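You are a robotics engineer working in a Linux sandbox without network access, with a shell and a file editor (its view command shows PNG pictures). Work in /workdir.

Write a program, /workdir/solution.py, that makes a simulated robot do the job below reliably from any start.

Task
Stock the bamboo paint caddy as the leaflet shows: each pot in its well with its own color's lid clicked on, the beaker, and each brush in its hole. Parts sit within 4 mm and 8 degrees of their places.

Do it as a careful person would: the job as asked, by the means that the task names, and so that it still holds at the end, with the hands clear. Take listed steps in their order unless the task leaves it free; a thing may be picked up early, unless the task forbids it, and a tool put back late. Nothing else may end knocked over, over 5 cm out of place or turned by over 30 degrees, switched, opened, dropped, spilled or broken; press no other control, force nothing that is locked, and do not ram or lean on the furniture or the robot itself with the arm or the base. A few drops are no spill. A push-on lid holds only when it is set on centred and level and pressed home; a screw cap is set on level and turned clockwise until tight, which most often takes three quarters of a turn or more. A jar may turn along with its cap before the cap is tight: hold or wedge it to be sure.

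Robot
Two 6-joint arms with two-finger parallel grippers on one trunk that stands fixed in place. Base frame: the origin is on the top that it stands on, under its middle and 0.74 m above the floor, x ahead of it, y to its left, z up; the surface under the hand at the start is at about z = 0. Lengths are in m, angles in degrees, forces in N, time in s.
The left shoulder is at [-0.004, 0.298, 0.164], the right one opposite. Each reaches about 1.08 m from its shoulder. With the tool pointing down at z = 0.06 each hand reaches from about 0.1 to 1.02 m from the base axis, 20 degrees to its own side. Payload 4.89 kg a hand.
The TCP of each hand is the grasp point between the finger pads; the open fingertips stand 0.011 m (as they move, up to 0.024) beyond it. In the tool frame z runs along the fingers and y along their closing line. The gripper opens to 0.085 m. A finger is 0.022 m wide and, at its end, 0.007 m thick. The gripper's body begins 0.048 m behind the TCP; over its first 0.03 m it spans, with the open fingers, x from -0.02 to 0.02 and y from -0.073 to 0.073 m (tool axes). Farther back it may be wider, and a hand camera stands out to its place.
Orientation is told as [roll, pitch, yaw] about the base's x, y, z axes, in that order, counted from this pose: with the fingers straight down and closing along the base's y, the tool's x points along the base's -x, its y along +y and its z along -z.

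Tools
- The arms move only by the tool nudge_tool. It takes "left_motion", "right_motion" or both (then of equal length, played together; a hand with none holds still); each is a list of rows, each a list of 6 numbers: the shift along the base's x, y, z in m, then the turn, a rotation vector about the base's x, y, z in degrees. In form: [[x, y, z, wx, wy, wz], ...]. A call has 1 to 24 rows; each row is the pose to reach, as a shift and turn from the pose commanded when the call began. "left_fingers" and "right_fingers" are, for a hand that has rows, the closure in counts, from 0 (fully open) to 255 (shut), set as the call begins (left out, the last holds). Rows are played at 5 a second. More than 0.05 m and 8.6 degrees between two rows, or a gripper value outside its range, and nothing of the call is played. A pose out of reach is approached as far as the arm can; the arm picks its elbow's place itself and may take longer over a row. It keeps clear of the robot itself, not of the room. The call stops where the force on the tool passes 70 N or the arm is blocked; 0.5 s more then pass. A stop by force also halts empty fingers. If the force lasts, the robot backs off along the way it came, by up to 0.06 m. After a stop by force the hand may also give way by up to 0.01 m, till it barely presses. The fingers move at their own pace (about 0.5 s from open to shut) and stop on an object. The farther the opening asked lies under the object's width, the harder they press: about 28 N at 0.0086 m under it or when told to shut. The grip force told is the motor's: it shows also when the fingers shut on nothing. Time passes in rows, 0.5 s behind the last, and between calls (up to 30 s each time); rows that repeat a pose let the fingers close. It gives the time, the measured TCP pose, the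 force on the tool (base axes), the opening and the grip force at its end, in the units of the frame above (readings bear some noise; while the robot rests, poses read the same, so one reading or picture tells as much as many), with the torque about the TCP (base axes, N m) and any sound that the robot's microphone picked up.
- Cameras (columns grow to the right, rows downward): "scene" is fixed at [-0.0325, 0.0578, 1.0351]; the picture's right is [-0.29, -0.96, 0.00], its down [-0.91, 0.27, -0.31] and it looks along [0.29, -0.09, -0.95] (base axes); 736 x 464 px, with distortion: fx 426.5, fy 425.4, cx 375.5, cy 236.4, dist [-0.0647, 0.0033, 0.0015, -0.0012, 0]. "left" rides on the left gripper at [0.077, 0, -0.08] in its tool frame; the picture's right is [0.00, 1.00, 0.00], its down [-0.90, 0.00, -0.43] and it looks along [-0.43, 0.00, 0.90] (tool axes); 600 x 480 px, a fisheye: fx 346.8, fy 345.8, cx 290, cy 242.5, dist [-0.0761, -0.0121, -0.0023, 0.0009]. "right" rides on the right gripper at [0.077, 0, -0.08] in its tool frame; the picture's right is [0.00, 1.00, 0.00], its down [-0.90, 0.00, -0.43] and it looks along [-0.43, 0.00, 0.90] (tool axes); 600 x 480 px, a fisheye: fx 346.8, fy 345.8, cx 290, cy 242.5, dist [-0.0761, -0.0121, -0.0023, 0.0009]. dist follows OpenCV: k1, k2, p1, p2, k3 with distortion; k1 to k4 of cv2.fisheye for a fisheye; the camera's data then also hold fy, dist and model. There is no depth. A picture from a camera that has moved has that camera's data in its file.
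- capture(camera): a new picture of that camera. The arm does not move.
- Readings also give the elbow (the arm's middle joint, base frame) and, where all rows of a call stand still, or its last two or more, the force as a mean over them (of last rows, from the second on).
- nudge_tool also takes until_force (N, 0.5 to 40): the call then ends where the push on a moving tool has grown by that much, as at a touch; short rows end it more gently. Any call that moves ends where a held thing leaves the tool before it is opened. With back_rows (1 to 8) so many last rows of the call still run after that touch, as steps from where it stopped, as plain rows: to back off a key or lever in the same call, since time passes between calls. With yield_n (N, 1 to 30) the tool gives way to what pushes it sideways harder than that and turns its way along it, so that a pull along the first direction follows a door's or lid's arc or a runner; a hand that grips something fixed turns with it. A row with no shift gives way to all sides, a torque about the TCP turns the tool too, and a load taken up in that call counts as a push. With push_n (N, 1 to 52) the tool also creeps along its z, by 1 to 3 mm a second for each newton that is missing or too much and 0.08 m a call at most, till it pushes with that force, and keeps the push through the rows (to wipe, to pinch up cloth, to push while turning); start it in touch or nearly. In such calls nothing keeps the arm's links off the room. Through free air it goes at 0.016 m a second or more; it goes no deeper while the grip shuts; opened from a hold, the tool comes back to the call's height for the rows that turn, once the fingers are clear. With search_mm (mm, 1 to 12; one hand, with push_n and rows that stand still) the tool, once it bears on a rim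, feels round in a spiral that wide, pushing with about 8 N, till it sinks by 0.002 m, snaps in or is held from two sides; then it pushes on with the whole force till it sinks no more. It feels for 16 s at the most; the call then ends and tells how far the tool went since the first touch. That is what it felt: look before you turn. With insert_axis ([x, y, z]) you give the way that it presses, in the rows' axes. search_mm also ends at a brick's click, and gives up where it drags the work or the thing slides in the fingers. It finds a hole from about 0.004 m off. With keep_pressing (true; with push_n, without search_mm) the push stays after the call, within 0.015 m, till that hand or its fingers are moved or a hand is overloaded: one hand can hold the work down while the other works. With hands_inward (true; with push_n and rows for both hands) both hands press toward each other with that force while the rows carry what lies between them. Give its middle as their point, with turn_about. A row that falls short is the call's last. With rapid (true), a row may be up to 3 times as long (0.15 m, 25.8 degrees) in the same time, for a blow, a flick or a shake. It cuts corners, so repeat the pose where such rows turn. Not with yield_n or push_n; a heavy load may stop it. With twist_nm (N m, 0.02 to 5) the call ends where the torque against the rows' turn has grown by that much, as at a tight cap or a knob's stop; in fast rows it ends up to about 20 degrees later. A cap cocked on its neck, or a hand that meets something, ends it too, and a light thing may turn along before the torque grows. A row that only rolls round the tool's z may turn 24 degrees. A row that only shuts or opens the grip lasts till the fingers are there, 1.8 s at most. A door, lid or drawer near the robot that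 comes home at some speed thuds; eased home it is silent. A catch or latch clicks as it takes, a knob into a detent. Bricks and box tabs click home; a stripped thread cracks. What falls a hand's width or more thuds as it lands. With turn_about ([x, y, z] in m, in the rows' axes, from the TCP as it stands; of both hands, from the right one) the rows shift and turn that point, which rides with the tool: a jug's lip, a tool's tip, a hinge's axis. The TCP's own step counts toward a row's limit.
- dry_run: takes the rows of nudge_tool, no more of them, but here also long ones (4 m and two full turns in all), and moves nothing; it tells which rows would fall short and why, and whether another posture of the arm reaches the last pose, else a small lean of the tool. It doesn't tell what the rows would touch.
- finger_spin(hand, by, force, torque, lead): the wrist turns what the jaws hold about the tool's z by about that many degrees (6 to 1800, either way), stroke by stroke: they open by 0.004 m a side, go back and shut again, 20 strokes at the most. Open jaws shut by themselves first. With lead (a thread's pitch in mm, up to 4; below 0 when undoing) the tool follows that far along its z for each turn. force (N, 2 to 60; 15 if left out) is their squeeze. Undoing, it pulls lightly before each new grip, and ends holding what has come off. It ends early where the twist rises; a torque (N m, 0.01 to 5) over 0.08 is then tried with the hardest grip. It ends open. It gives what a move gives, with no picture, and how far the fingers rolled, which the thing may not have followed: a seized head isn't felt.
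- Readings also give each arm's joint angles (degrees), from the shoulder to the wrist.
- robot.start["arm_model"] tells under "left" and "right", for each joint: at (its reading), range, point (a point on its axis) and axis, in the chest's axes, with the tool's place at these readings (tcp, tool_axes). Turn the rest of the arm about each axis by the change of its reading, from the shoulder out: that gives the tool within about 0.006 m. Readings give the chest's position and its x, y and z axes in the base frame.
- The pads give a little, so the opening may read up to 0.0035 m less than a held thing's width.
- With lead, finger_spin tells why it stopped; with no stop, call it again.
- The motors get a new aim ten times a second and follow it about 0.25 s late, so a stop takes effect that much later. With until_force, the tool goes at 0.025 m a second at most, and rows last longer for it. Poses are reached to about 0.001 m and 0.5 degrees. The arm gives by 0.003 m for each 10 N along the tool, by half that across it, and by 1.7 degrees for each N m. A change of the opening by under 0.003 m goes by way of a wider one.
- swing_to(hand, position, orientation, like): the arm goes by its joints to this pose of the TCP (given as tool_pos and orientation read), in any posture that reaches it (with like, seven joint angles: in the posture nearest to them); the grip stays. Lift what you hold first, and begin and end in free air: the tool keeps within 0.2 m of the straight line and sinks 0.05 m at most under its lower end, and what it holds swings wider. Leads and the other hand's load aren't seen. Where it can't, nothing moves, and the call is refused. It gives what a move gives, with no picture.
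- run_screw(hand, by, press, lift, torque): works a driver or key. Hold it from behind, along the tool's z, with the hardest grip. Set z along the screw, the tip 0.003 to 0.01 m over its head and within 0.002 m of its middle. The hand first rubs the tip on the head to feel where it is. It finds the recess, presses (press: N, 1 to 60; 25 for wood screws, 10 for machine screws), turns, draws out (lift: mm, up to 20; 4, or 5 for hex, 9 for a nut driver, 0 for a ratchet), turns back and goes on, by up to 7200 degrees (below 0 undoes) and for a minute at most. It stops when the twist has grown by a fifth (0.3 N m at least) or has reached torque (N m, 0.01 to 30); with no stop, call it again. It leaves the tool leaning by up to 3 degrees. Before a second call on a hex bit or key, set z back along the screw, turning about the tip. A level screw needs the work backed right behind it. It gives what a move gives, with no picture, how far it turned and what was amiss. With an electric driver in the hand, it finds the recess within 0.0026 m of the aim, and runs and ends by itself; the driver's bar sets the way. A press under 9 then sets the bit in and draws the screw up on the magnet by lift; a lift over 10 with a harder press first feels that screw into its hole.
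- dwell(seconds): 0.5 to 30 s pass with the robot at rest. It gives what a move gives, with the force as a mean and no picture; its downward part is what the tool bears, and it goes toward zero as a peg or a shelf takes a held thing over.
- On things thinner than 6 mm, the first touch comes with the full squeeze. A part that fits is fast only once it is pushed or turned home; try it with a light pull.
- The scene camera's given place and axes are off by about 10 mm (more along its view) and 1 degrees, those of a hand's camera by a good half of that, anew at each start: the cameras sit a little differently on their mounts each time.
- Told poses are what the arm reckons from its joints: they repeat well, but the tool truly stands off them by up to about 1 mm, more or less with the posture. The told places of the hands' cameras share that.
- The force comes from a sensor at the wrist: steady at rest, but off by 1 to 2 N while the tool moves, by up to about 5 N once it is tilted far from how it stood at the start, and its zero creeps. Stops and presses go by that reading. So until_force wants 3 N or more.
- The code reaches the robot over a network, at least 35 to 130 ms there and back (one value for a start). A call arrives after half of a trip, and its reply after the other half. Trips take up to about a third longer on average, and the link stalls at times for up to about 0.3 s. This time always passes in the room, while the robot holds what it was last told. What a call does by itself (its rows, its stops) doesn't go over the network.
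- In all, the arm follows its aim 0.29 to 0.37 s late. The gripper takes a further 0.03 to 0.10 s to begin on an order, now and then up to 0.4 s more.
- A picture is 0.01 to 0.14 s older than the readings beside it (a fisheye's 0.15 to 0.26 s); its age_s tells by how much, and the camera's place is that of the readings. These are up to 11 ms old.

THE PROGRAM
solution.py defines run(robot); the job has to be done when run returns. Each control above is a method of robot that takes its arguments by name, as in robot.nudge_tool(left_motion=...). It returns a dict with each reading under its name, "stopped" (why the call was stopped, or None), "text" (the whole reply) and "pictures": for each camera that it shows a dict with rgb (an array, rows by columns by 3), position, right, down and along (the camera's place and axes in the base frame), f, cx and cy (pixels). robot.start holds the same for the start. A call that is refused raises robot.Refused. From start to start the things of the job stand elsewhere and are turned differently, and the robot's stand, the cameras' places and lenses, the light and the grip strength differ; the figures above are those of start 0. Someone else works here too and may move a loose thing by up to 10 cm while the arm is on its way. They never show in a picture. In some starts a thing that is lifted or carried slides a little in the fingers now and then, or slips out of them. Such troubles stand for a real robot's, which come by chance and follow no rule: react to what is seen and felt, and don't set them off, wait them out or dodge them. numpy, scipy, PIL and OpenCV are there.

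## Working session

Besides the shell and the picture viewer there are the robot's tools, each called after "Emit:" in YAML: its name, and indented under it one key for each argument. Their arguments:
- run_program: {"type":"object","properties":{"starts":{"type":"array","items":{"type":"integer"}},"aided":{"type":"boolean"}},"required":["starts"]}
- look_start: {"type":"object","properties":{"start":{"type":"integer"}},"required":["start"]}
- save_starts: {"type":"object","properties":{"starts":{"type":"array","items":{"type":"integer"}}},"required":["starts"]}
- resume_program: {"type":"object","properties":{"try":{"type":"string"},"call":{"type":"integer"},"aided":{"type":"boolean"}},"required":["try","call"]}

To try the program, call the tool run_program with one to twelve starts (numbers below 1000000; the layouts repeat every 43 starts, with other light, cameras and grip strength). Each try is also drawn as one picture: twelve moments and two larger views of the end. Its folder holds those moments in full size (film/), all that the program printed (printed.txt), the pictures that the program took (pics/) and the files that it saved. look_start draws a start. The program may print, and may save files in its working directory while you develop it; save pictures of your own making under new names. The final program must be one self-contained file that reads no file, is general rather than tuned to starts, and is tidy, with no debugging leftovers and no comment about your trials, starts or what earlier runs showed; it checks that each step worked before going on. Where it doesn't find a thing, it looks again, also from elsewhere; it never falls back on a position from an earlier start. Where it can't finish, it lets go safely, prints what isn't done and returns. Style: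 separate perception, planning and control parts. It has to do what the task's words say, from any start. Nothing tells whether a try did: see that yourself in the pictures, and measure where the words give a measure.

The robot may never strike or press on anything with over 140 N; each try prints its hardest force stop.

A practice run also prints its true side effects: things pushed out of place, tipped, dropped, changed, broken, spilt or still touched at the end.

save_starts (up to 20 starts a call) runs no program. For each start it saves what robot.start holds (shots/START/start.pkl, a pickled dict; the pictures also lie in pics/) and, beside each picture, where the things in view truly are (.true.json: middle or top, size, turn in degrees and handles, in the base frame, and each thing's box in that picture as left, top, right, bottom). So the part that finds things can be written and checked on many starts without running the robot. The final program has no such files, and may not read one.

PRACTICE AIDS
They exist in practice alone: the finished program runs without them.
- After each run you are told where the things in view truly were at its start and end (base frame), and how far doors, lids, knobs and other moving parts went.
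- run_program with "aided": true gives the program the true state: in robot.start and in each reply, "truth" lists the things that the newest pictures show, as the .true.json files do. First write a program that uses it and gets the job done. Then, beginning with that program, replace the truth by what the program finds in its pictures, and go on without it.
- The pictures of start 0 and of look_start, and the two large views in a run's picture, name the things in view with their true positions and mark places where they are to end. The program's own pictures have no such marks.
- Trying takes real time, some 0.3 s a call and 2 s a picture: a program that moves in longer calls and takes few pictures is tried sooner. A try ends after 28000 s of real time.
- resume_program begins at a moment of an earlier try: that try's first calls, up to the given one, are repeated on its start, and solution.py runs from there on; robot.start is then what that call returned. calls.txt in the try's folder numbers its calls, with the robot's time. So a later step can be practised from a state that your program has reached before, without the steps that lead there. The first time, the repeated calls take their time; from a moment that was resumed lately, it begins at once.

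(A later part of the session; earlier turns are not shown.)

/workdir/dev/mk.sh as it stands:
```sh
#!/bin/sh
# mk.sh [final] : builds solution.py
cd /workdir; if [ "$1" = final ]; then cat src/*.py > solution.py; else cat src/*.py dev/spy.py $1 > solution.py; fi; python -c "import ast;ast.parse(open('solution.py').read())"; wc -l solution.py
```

```bash
cd /workdir; cat src/d_plan.py
```

```text
def corner_gap(*beyond):
    """Distance to a solid, from the distances beyond its faces."""
    beyond = np.stack(beyond)
    return np.linalg.norm(np.maximum(beyond, 0), axis=0) + np.minimum(beyond.max(0), 0)


def thing_gap(points, thing):
    offset = points - thing.middle
    along = offset @ thing.axis
    across = np.linalg.norm(offset - along[..., None] * thing.axis, axis=-1)
    return corner_gap(across - thing.shape.radius, abs(along) - thing.shape.height / 2)


def caddy_gap(points, caddy):
    x, y, z = np.moveaxis(into_frame(caddy, points), -1, 0)
    return corner_gap(abs(x) - CADDY_HALF[0], abs(y) - CADDY_HALF[1], z - CADDY_TOP)


def leaflet_gap(points, leaflet):
    """Distance to the leaflet, to the wall behind it, and to what may stand in line with it at other workplaces."""
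    x, y, z = np.moveaxis(into_frame(leaflet, points), -1, 0)
    lean = np.radians(LEAFLET_LEAN)
    front = np.maximum(z * np.sin(lean) - x * np.cos(lean), z - LEAFLET_LENGTH * np.cos(lean))
    return np.minimum(corner_gap(front, np.minimum(abs(y) - LEAFLET_WIDTH / 2, WORKPLACE_HALF - abs(y))), WALL_BEHIND - x)


MAST = [
    (np.array([0.0, 0.0, 0.0]), np.array([0.0, 0.0, 0.03]), 0.051),
    (np.array([0.0, 0.0, 0.0]), np.array([0.0, 0.0, 0.09]), 0.030),
    (np.array([0.062, -0.014, 0.097]), np.array([-0.08, -0.014, 0.097]), 0.014),
    (np.array([0.062, 0.014, 0.097]), np.array([-0.08, 0.014, 0.097]), 0.014),
    (np.array([0.007, 0.0, 0.10]), np.array([-0.176, 0.0, 0.80]), 0.020),
]
BODY_MARGIN, FURNITURE_MARGIN, TRAVEL_MARGIN = 0.022, 0.012, 0.015
WORKPLACE_HALF, WALL_BEHIND = 0.58, 0.26
TILTS, BRUSH_TILTS = (0, 10, -10, 20, -20, 30, -30, 40), (0, -5, 5, -10, 10, -15, -20, -30, -40, -47)
LEAST_TILT, MOST_TILT = -50, 55
RESTING_LEANS = {"pot": 81, "beaker": 84, "brush": 90, "lid": 76}
YAWS = np.arange(-180.0, 180.0, 10.0)
HOVER, CLOSE_UP = 0.075, 0.028
SHOULDER_SWEEP, MOST_CROWDING = 0.245, 0.035
MOST_SLIDE, CADDY_OPENING, CADDY_PLAY = np.array([0.039, 0.039, 20.0]), 0.077, 9.0
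POLAR_SCALE = np.array([0.008, 1.0, 1.0, 0.002, 0.004])


@dataclass(frozen=True)
class Setting:
    """What counts for one hand's clearances, besides its pose."""
    hand: str
    other_pose: np.ndarray
    opening: float
    load: Thing = None
    ignore: tuple = ()
    close_up: bool = False


@dataclass(frozen=True)
class Reach:
    """A pose for a hand, with the pose in which the other one waits meanwhile."""
    hand: str
    other_pose: np.ndarray
    pose: np.ndarray
    cost: float


def other(hand):
    return HANDS[hand == HANDS[0]]


def shifted(poses, shift):
    moved = np.array(poses, float)
    moved[..., :3] += shift
    return moved


def turned_poses(yaw, tilt):
    yaw, tilt = np.broadcast_arrays(yaw, tilt)
    return np.stack([0 * yaw, 0 * yaw, 0 * yaw, yaw, tilt], -1).astype(float)


def held_over(poses, points, ground):
    """The poses, raised as far as it takes to keep these points of the tool above a height."""
    lowest = poses[..., 2] + (tool_axes(poses)[..., 2, :] @ np.transpose(points)).min(-1)
    return shifted(poses, np.multiply.outer(np.maximum(ground - lowest, 0), UP))


def fingertips(thing):
    """The corners of the fingers' ends when they hold this part, with a little room beyond them."""
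    return np.array([[x, 0.0, fingertip_reach(thing.shape.grip_width) + 0.0024] for x in (-0.011, 0.011)])


def grasp_poses(thing, yaw, tilt):
    poses = turned_poses(yaw, tilt)
    poses = shifted(poses, thing.at(thing.shape.grip_height) - thing.shape.grip_depth * tool_axes(poses)[..., 2])
    return held_over(poses, fingertips(thing), max(thing.fallen * thing.rims()[:, 2].min(), 0.0))


def grasp_choices(thing, target):
    """Ways to grasp a part so that it can be set down like the target, as (cost, yaws, tilt), the cheapest first.
    The pads lie along its axis, and on the way to its seat the camera must see it well."""
    tilts = BRUSH_TILTS if thing.kind == "brush" else TILTS
    if thing.lean < 5:
        return [(abs(tilt) / 4, YAWS, tilt) for tilt in tilts]
    least, most = (LEAST_TILT, MOST_TILT) if target.fallen else (min(tilts), max(tilts))
    choices = []
    for side, tilt in itertools.product((1, -1), range(LEAST_TILT, MOST_TILT + 1, 5)):
        yaws = YAWS if thing.lean > 175 else np.array([bearing(side * thing.axis)])
        last_tilt = tilt + side * (target.lean - thing.lean)
        if least - 2 <= last_tilt <= most + 2:
            choices.append(((tilt / 25) ** 2 + (last_tilt / 25) ** 2, yaws, tilt))
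    return sorted(choices, key=lambda choice: choice[0])


def pinch_poses(thing, opening, tilt, offset):
    """Poses that take a part across any breadth that fits the opening, off its middle by a share of its length."""
    yaws = bearing(thing.axis) + YAWS
    yaws = yaws[np.ptp(thing.rims() @ level(yaws + 90).T, axis=0) < opening - 0.007]
    lengths = np.ptp(thing.rims() @ level(yaws).T, axis=0)
    poses = turned_poses(yaws, tilt)
    poses = shifted(poses, thing.middle + offset * lengths[:, None] * level(yaws) - 0.012 * tool_axes(poses)[..., 2])
    return held_over(poses, fingertips(thing), max(thing.rims()[:, 2].min(), 0.0))


def place_poses(load, target, yaw):
    """Poses in which a held part is placed like the target; the yaw is free only for an upright one."""
    tilt = np.degrees(np.arctan2(load.axis[0], -load.axis[2]))
    if target.lean > 5:
        side = -np.sign(tilt)
        yaw, tilt = [bearing(side * target.axis)], tilt + side * target.lean
    poses = turned_poses(yaw, tilt)
    poses = shifted(poses, target.foot - tool_axes(poses) @ load.foot)
    return held_over(poses, np.vstack([fingertips(load), load.rims()]), 0.0)


def drag_poses(caddy, goal, side, tilt):
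    """First and last pose for drawing the caddy with a finger in each of two wells. The hand
    turns farther by the fingers' play, and rises on its way so that it does not pin the caddy down."""
    x, y, _ = np.mean([SEATS["pot", "pink"], SEATS["pot", "purple"]], 0)
    tips = [from_frame(caddy, [x, y, CADDY_TOP - 0.009]), from_frame(goal, [x, y, CADDY_TOP - 0.005])]
    poses = turned_poses(side + np.array([caddy[2], goal[2] + np.clip(2 * (goal - caddy)[2], -CADDY_PLAY, CADDY_PLAY)]), tilt)
    return shifted(poses, tips - fingertip_reach(CADDY_OPENING) * tool_axes(poses)[..., 2])


def sighting_poses(place):
    """Poses drawn back from a place so far that the held part no longer hides it."""
    return shifted(place, -0.095 * tool_axes(place)[..., 2])


def view_poses(target, distance, yaw, tilt):
    """Poses whose camera has the target in the part of the picture that the fingers leave free."""
    poses = turned_poses(yaw, tilt)
    sight = CAMERA_AXES @ unit([0.0, -0.15, 1.0])
    return shifted(poses, target - np.einsum("pij,pj->pi", tool_axes(poses), CAMERA_PLACE + distance * sight))


def behind_mast(poses):
    """Whether the mast hides the places of these poses from a hand that hovers over them."""
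    sights = tool_axes(poses) @ CAMERA_PLACE + HOVER * UP
    points = poses[:, :3] + np.linspace(0, 1, 12)[:, None, None] * sights
    return np.min([capsule_gap(points, *capsule) for capsule in MAST], (0, 1)) < 0.015


def approach_opening(thing):
    return thing.shape.grip_width + (0.018 if thing.kind == "brush" else 0.013)


def release_opening(thing):
    return thing.shape.grip_width + (0.014 if thing.kind == "brush" else 0.008)


class Planner:
    """Chooses poses and paths that keep the arms clear of the robot and of the room."""

    def __init__(self, start, world):
        self.arms = {hand: Arm(start, hand) for hand in HANDS}
        self.world = world
        self.random = np.random.default_rng(0)
        self.variety = 0.0

    def floor(self, points):
        """The height up to which there may be things that are not known as yet, or not one by one."""
        if self.world.leaflet is None or self.world.caddy is None:
            return 0.28
        if self.world.clutter is not None:
            return 0.03
        return np.where(caddy_gap(points * [1, 1, 0], self.world.caddy) < 0.06, 0.07, 0.16)

    def slack(self, poses, setting):
        """For each pose, the least clearance beyond the margin; below zero it is not to be taken."""
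        poses = np.atleast_2d(poses)
        easy, links = self.arms[setting.hand].posture(poses)
        balls = hand_balls(setting.opening)
        if setting.load is not None:
            shape = setting.load.shape
            heights = np.linspace(0, shape.height, 2 + int(shape.height / 0.05))
            skin = np.vstack([circle(setting.load.at(h), setting.load.axis, shape.radius, 6)[0] for h in heights])
            balls = np.vstack([balls, np.c_[skin, np.full(len(skin), 0.002)]])
        centres = poses[:, None, :3] + np.einsum("pij,bj->pbi", tool_axes(poses), balls[:, :3])
        wrist, wrist_radii = link_balls(links, ("wrist 1", "wrist 2", "wrist 3"))
        centres, radii = np.hstack([centres, wrist]), np.r_[balls[:, 3], wrist_radii]

        margin = 0.001 if setting.close_up else TRAVEL_MARGIN
        gaps = [centres[..., 2] - (0.0 if setting.close_up else self.floor(centres)) - margin]
        for start, end, radius in (links[name] for name in ("base", "shoulder", "upper arm")):
            gaps.append(capsule_gap(centres, start[:, None], end[:, None], radius) - BODY_MARGIN)
        slack = (np.min(gaps, 0) - radii).min(1)

        arm, arm_radii = link_balls(links, ("shoulder", "upper arm", "elbow", "forearm"))
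        centres, radii = np.hstack([centres, arm]), np.r_[radii, arm_radii]
        gaps = [capsule_gap(centres, *capsule) - FURNITURE_MARGIN for capsule in MAST]
        gaps += [capsule_gap(centres, *capsule) - BODY_MARGIN
                 for capsule in self.arm_capsules(other(setting.hand), setting.other_pose)]
        gaps += [thing_gap(centres, thing) - margin
                 for name, thing in self.world.things.items() if name not in setting.ignore]
        if self.world.caddy is not None:
            gaps.append(caddy_gap(centres, self.world.caddy) - margin)
        if self.world.leaflet is not None:
            gaps.append(leaflet_gap(centres, self.world.leaflet) - FURNITURE_MARGIN - margin)
        return np.where(easy, np.minimum(slack, (np.min(gaps, 0) - radii).min(1)), -1.0)

    def arm_capsules(self, hand, pose):
        _, links = self.arms[hand].posture(pose[None])
        along = tool_axes(pose)[:, 2]
        capsules = [(start[0], end[0], radius) for start, end, radius in links.values()]
        return capsules + [(pose[:3] - 0.06 * along, pose[:3] - 0.11 * along, 0.105)]

    def rest_poses(self, hand):
        """Poses in which an arm waits out of the other one's way."""
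        arm = self.arms[hand]
        return arm.from_polar([(-arm.side * outward, reach, height, 0, 0) for outward, reach, height in (
            (25, 0.40, 0.38), (0, 0.30, 0.55), (-25, 0.28, 0.62), (70, 0.40, 0.38))])

    def awkwardness(self, hand, poses):
        """A cost for strained postures; after a failure it holds some chance, so that other poses get their turn."""
        _, reach, _, yaw, _ = self.arms[hand].to_polar(poses).T
        chance = self.variety * self.random.uniform(size=len(poses))
        strain = (yaw / 120) ** 2 + 10 * np.maximum(0.22 - reach, 0) + 10 * np.maximum(reach - 0.8, 0)
        return strain + 4 * behind_mast(poses) + chance

    def stroke_cost(self, poses, setting):
        """Cost of coming straight down to each pose and leaving it again; infinite where there is no room."""
        close_up = replace(setting, close_up=True, load=None)
        stages = [(shifted(poses, lift * UP), close_up) for lift in (0.0, 0.015, 0.035, 0.055)]
        stages.append((shifted(poses, HOVER * UP), replace(setting, load=None)))
        if setting.load is not None:
            stages.append((sighting_poses(poses), setting))
        slack = np.where((LEAST_TILT - 10 < poses[:, 4]) & (poses[:, 4] < MOST_TILT + 5), np.inf, -1.0)
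        for stage, stage_setting in stages:
            alive = slack > 0
            if alive.any():
                slack[alive] = np.minimum(slack[alive], self.slack(stage[alive], stage_setting))
        return np.where(slack > 0, self.awkwardness(setting.hand, poses) + 0.01 / (abs(slack) + 0.001), np.inf)

    def swings_clear(self, hand, start, goal, things):
        """Whether the shoulder, which turns with the arm whatever its path, clears these things between two poses."""
        arm = self.arms[hand]
        _, links = arm.posture(arm.from_polar(np.linspace(*arm.to_polar([start, goal]), 30)))
        _, ends, radius = links["shoulder"]
        return all(thing_gap(ends, thing).min() > radius + TRAVEL_MARGIN for thing in things)

    def best_reach(self, hands, present, options):
        """The cheapest of the (cost, pose) that options(hand, other pose) yields; None if none has room."""
        best, things = Reach(None, None, None, np.inf), self.world.things.values()
        pairs = [(0.3 * rank + 1.5 * (np.linalg.norm((rest - present[other(hand)])[:3]) > 0.02), hand, rest)
                 for hand in hands for rank, rest in enumerate(self.rest_poses(other(hand)))]
        for bother, hand, rest in sorted(pairs, key=lambda pair: pair[0]):
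            bother += self.variety * self.random.uniform()
            waiting = Setting(other(hand), self.rest_poses(hand)[0], MAX_OPENING)
            for cost, pose in options(hand, rest) if bother < best.cost else ():
                if (bother + cost < best.cost and self.swings_clear(hand, present[hand], pose, things)
                        and self.slack(rest, waiting)[0] > 0 and self.swings_clear(other(hand), present[other(hand)], rest, things)):
                    best = Reach(hand, rest, pose, bother + cost)
        return best if best.hand else None

    def viewpoint(self, hands, present, target, distance, yaw):
        """Where to look at a target from, if possible at this distance and this yaw from the arm's heading."""
        turned, farther, tilts = (grid.ravel() for grid in np.meshgrid(np.arange(-60.0, 61.0, 15.0), (0, 0.04, 0.09, 0.15), TILTS))

        def options(hand, rest):
            heading = bearing(target - self.arms[hand].shoulder)
            poses = view_poses(target, distance + farther[:, None], heading + yaw + turned, tilts)
            cost = abs(turned) / 25 + 20 * farther + abs(tilts) / 10 + 0.3 * self.awkwardness(hand, poses)
            cost[self.slack(poses, Setting(hand, rest, MAX_OPENING)) < 0.003] = np.inf
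            yield cost.min(), poses[cost.argmin()]

        return self.best_reach(hands, present, options)

    def place_options(self, load, target, hand, rest):
        """Yields the best pose; it costs more if the part, once there, would shut an arm in."""
        poses = place_poses(load, target, YAWS)
        ignore = (load.name, ("pot", load.colour)) if load.kind == "lid" else (load.name,)
        cost = self.stroke_cost(poses, Setting(hand, rest, release_opening(load), load, ignore))
        pose = poses[cost.argmin()]
        shut_in = [not self.swings_clear(arm, start, self.rest_poses(arm)[0], [target])
                   for arm, start in ((hand, pose), (other(hand), rest))]
        yield cost.min() + 10 * sum(shut_in), pose

    def place(self, hand, present, load, target):
        """How to set a held part down like the target."""
        return self.best_reach([hand], present, functools.partial(self.place_options, load, target))

    def picks(self, present, thing, targets):
        """Yields for each target how to grasp a part so that the same hand can set it down so; None where none can."""
        @functools.cache
        def best_grasp(hand, rest, yaws, tilt):
            poses = grasp_poses(thing, np.array(yaws), tilt)
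            cost = self.stroke_cost(poses, Setting(hand, np.array(rest), approach_opening(thing), ignore=(thing.name,)))
            return cost.min(), poses[cost.argmin()]

        def options(target, hand, rest):
            least = np.inf
            for strain, yaws, tilt in grasp_choices(thing, target):
                if strain > least:
                    return
                cost, pose = best_grasp(hand, tuple(rest), tuple(yaws), tilt)
                if strain + cost < least:
                    cost += strain + next(self.place_options(in_tool(thing, pose[:3], tool_axes(pose)), target, hand, rest))[0]
                    least = min(least, cost)
                    yield cost, pose

        for target in targets:
            yield self.best_reach(HANDS, present, functools.partial(options, target))

    def pick(self, present, thing):
        """How to grasp a part so that the same hand can seat it."""
        return next(self.picks(present, thing, [self.world.seat(thing.name)]))

    def stopovers(self, thing):
        """The part at free places: standing there if it can, else lying this way or that. A lid lies on its edge."""
        spots, shape = self.free_spots(thing.foot)[:40], thing.shape
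        axes = [turn(RESTING_LEANS[thing.kind] * way) @ UP for way in level(np.arange(0.0, 360.0, 45.0))]
        standing = [Thing(*thing.name, spot, UP, True) for spot in spots[::2]]
        lying = [Thing(*thing.name, spot + shape.foot_radius * UP - shape.height / 2 * axis * [1, 1, 0], axis, True)
                 for spot in spots[::3] for axis in axes]
        return lying if thing.kind == "brush" else standing + lying * bool(thing.lean > 60)

    def relay(self, present, thing):
        """A stopover from which a part can be seated, and how to grasp it to get it there; (None, None) if there is none."""
        stopovers = self.stopovers(thing)
        for stopover, reach in zip(stopovers, self.picks(present, thing, stopovers)):
            rested = Thing(*thing.name, stopover.foot * [1, 1, 0], UP, True) if thing.kind == "lid" else stopover
            if reach and self.pick(present, rested):
                return stopover, reach
        return None, None

    def pinch(self, present, thing, opening):
        """How to take hold of a part anyhow, only to get it out of a tight place."""
        def options(hand, rest):
            for tilt, offset in itertools.product((0, 20, -20, 40, -40), (0.0, 0.15, -0.15, 0.3, -0.3)):
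                poses = pinch_poses(thing, opening, tilt, offset)
                askew = abs(np.sin(2 * np.radians(poses[:, 3] - bearing(thing.axis))))
                cost = self.stroke_cost(poses, Setting(hand, rest, opening, ignore=(thing.name,))) + 4 * askew
                yield cost.min() + abs(tilt) / 10 + 10 * abs(offset), poses[cost.argmin()]

        return self.best_reach(HANDS, present, options)

    def lay_aside(self, reach, load):
        """A pose in which a part that is held anyhow hovers over a free place; None if there is none."""
        setting = Setting(reach.hand, reach.other_pose, MAX_OPENING, load, (load.name,))
        for spot in self.free_spots(reach.pose)[:40]:
            poses = shifted(turned_poses(YAWS, reach.pose[4]), spot + 0.03 * UP)
            cost = self.stroke_cost(poses, setting)
            if cost.min() < np.inf and apart(spot, reach.pose) > 0.05:
                return shifted(poses[cost.argmin()], HOVER * UP)
        return None

    def obstacles(self):
        """Places on the table where something other than the caddy is."""
        marks = [self.world.clutter, sheet_points(self.world.leaflet, np.linspace(-1, 1, 100), 0.0)]
        marks += [thing.rims() for thing in self.world.things.values()]
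        marks += [circle(foot, UP, 0.08, 24)[0] for foot in [MAST[0][0]] + [arm.shoulder for arm in self.arms.values()]]
        return np.vstack(marks) * [1, 1, 0]

    def free_spots(self, near):
        """Bare places on the table between the robot and the leaflet, the nearest first."""
        spots = table_grid(0.04).reshape(-1, 3)
        gaps = [KDTree(self.obstacles()).query(spots)[0], caddy_gap(spots, self.world.caddy),
                -into_frame(self.world.leaflet, spots)[:, 0], spots[:, 0] - 0.08]
        spots = spots[np.min(gaps, 0) > 0.07]
        return spots[np.argsort(apart(spots, near) + apart(spots, self.world.caddy))]

    def crowding(self, caddy, colours=BRUSHES):
        """How far these brushes, once in the caddy, would stand inside the circles that the shoulders sweep."""
        holes = from_frame(caddy, [SEATS["brush", colour] for colour in colours])
        return sum(np.maximum(SHOULDER_SWEEP - apart(holes, arm.shoulder), 0).sum() for arm in self.arms.values())

    def roomier_place(self, home):
        """A frame near its home to which the caddy can slide over bare table, with its brush holes out of the shoulders' way."""
        caddy, obstacles = self.world.caddy, self.obstacles()
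        obstacles = obstacles[caddy_gap(obstacles, caddy) < 0.2]
        room = np.minimum(caddy_gap(obstacles, caddy) - 0.001, 0.018)
        shares = [np.array(share) for share in itertools.product(np.linspace(-1, 1, 9), repeat=3) if np.hypot(*share[:2]) < 1.07]
        shares.sort(key=lambda share: self.crowding(home + share * MOST_SLIDE) + 0.004 * np.linalg.norm(share))
        return next((goal for goal in home + shares * MOST_SLIDE
                     if all((caddy_gap(obstacles, frame) > room).all() for frame in np.linspace(caddy, goal, 5))), caddy)

    def caddy_grasp(self, present, goal):
        """How to hook the fingers into the empty caddy to draw it to this frame."""
        def options(hand, rest):
            for side, tilt in itertools.product((90, -90), (0, 10, -10)):
                poses = drag_poses(self.world.caddy, goal, side, tilt)
                yield abs(tilt) / 2 + self.stroke_cost(shifted(poses, 0.02 * UP), Setting(hand, rest, CADDY_OPENING)).max(), poses[0]

        return self.best_reach(HANDS, present, options)

    def route(self, start, goal, setting, detour):
        """A clear path as a list of legs, each an array of poses; None if none is found.
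        With a detour above zero it is not the shortest one, but one by chance."""
        arm = self.arms[setting.hand]
        ends = arm.to_polar([start, goal])
        least = min(0.0, self.slack(np.array([start, goal]), setting).min() - 0.001)
        nodes = [ends] + [ends + [0, 0, lift, 0, 0] for lift in (0.03, 0.07, 0.12, 0.2)]
        spread = self.random.uniform(-1, 1, (160, 5)) * [25, 0.15, 0.12, 40, 15 * (setting.load is None)]
        spread[:, 2] += 0.1
        nodes.append(ends[0] + self.random.uniform(0, 1, (160, 5)) * (ends[1] - ends[0]) + spread)
        nodes = np.vstack(nodes)
        nodes = np.vstack([ends, nodes[2:][self.slack(arm.from_polar(nodes[2:]), setting) > 0]])
        lengths = np.linalg.norm((nodes[:, None] - nodes) * POLAR_SCALE, axis=-1) + 0.03
        tolls = np.exp(detour * self.random.uniform(size=lengths.shape))
        legs = {}
        for _ in range(400):
            distance, before = dijkstra(lengths * tolls, indices=0, return_predecessors=True)
            if not np.isfinite(distance[1]):
                break
            chain = [1]
            while chain[0]:
                chain.insert(0, before[chain[0]])
            for a, b in itertools.pairwise(chain):
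                if (a, b) not in legs:
                    legs[a, b] = arm.from_polar(np.linspace(nodes[a], nodes[b], int(lengths[a, b] / 0.012)))
                    if self.slack(legs[a, b], setting).min() < least:
                        lengths[a, b] = lengths[b, a] = np.inf
                        break
            else:
                return [legs[pair] for pair in itertools.pairwise(chain)]
        return None
```

```bash
cd /workdir; sh dev/mk.sh; cat dev/rep.sh; cat dev/spy.py
```

```text
2195 solution.py
#!/bin/sh
# rep.sh NNN : snaps and troubles of each try
cd /workdir; for d in runs/$1_*; do echo "$d snaps $(grep -c snap $d/spy.txt) $(grep -h 'heard' $d/spy.txt | grep -v snap | sed 's/.*heard/heard/' | tr '\n' ';') | $(grep PRINT $d/spy.txt | cut -c12-70 | uniq | tr '\n' ';')"; done


import pickle as _pickle, time as _time, traceback as _tb, builtins as _b
np.set_printoptions(precision=1,suppress=True,linewidth=250)
_LOG=None
def log(*a): _b.print('   #',*a,file=_LOG,flush=True)
_said=[None]
def print(*a):
    log('PRINT',*a)
    if str(a)!=_said[0]: _b.print(*[str(x)[:90] for x in a])
    _said[0]=str(a)
class Spy:
    """development wrapper: logs every call"""
    def __init__(s,r):
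        global _LOG
        s.r=r; s.start=r.start; s.Refused=r.Refused; s.n=0; s.f=open('spy.pkl','wb'); _LOG=s.t=open('spy.txt','w'); s.job=None; s.seen=[]
        _pickle.dump(dict(n=0,name='start',args={},reply=r.start),s.f)
    def __getattr__(s,name):
        def call(**a):
            try: r=getattr(s.r,name)(**a)
            except s.r.Refused as e:
                _b.print(s.n,name,'REFUSED',e,file=s.t,flush=True); raise
            s.n+=1;j=s.job;st=None
            if name=='capture':
                s.seen=r.get('truth') or []
                T=lambda t:t and (t.kind,t.colour,t.foot,t.axis);h=a['camera']
                st=dict(hand=h,tool=j.control.tool(h),opening=j.control.opening(h),mounts=dict(j.control.mounts),casts=dict(j.control.casts),load=T(j.load),things=[T(t) for t in j.world.things.values()],caddy=j.world.caddy,leaflet=j.world.leaflet,seated=set(j.world.seated),where=[f.name for f in _tb.extract_stack()[-5:-2]])
            _pickle.dump(dict(n=s.n,name=name,args=a,reply=r,state=st),s.f); s.f.flush()
            ex=[l for l in r['text'].split('\n') if not l.startswith(('left_','right_','chest','t:','left joints','right joints','taken','every row','truth','head pan'))]
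            h='left' if 'left_motion' in a else 'right'
            if name=='nudge_tool': _b.print(s.n,r['t'],h[0],len(a[h+'_motion']),r[h+'_tool_pos'],r[h+'_orientation'],'F',r[h+'_force'],'w',r[h+'_gripper_width'],r[h+'_grip_force'],*[x[:90] for x in ex],file=s.t,flush=True)
            else: _b.print(s.n,name,*(st['where'] if st else ex),file=s.t,flush=True)
            return r
        return call
def _wrap(cls,name,after):
    f=getattr(cls,name)
    def g(self,*a,**k):
        r=f(self,*a,**k); after(self,a,r); return r
    g.__name__=name; setattr(cls,name,g)
_wrap(Job,'__init__',lambda j,a,r:setattr(a[0],'job',j))
_wrap(Job,'touch_down',lambda j,a,r:log('touch',j.load.name,'short %.1f'%(r*1e3),'off',(j.held().foot-a[0])[:2]*1e3))
_wrap(Job,'relocate',lambda j,a,r:log('RELOCATE',a[0],r and (j.world.things[a[0]].middle*1e3,round(j.world.things[a[0]].lean),j.world.things[a[0]].fallen),_truth(j,a[0])))
_ful=follow_up_load
def follow_up_load(view,load):
    f=_ful(view,load);log('load',load.name,'moved',(f.value.foot-load.foot)*1e3,np.degrees(f.value.axis-load.axis)[:2],'tilt %.1f sup %.2f'%(np.degrees(np.arctan2(f.value.axis[0],-f.value.axis[2])),f.support));return f
_wrap(Job,'check_caddy',lambda j,a,r:log('caddy',j.world.caddy*[1e3,1e3,1]))
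_wrap(Job,'stock',lambda j,a,r:log('STOCKED',a,a[0] in j.world.seated,round(_time.process_time())))
_wrap(Job,'survey',lambda j,a,r:log('SURVEY',j.world.caddy*[1e3,1e3,1],j.world.leaflet*[1e3,1e3,1],len(j.world.things),[m*[1e3,1e3,1e3,1,1,1] for m in j.control.mounts.values()],round(_time.process_time())))
_fit_thing=fit_thing
def fit_thing(views,thing,*a,**k):
    f=_fit_thing(views,thing,*a,**k);w=[x.name for x in _tb.extract_stack()[-5:-1]]
    if 'best_of' not in w and 'sightings' not in w and 'notice' not in w: log('fit',w[-1],thing.name,f.value.foot*1e3,(f.value.foot-thing.foot)*1e3,np.degrees(f.value.axis[:2]),f'sup {f.support:.2f} view {f.in_view:.2f}')
    return f
_run=run
def run(robot):
    _run(Spy(robot))
def _truth(job,name):
    for t in job.control.robot.seen:
        k=t['name'].split()
        if (k[-1],k[0])==name: return t['centre'],t['tilt']
```

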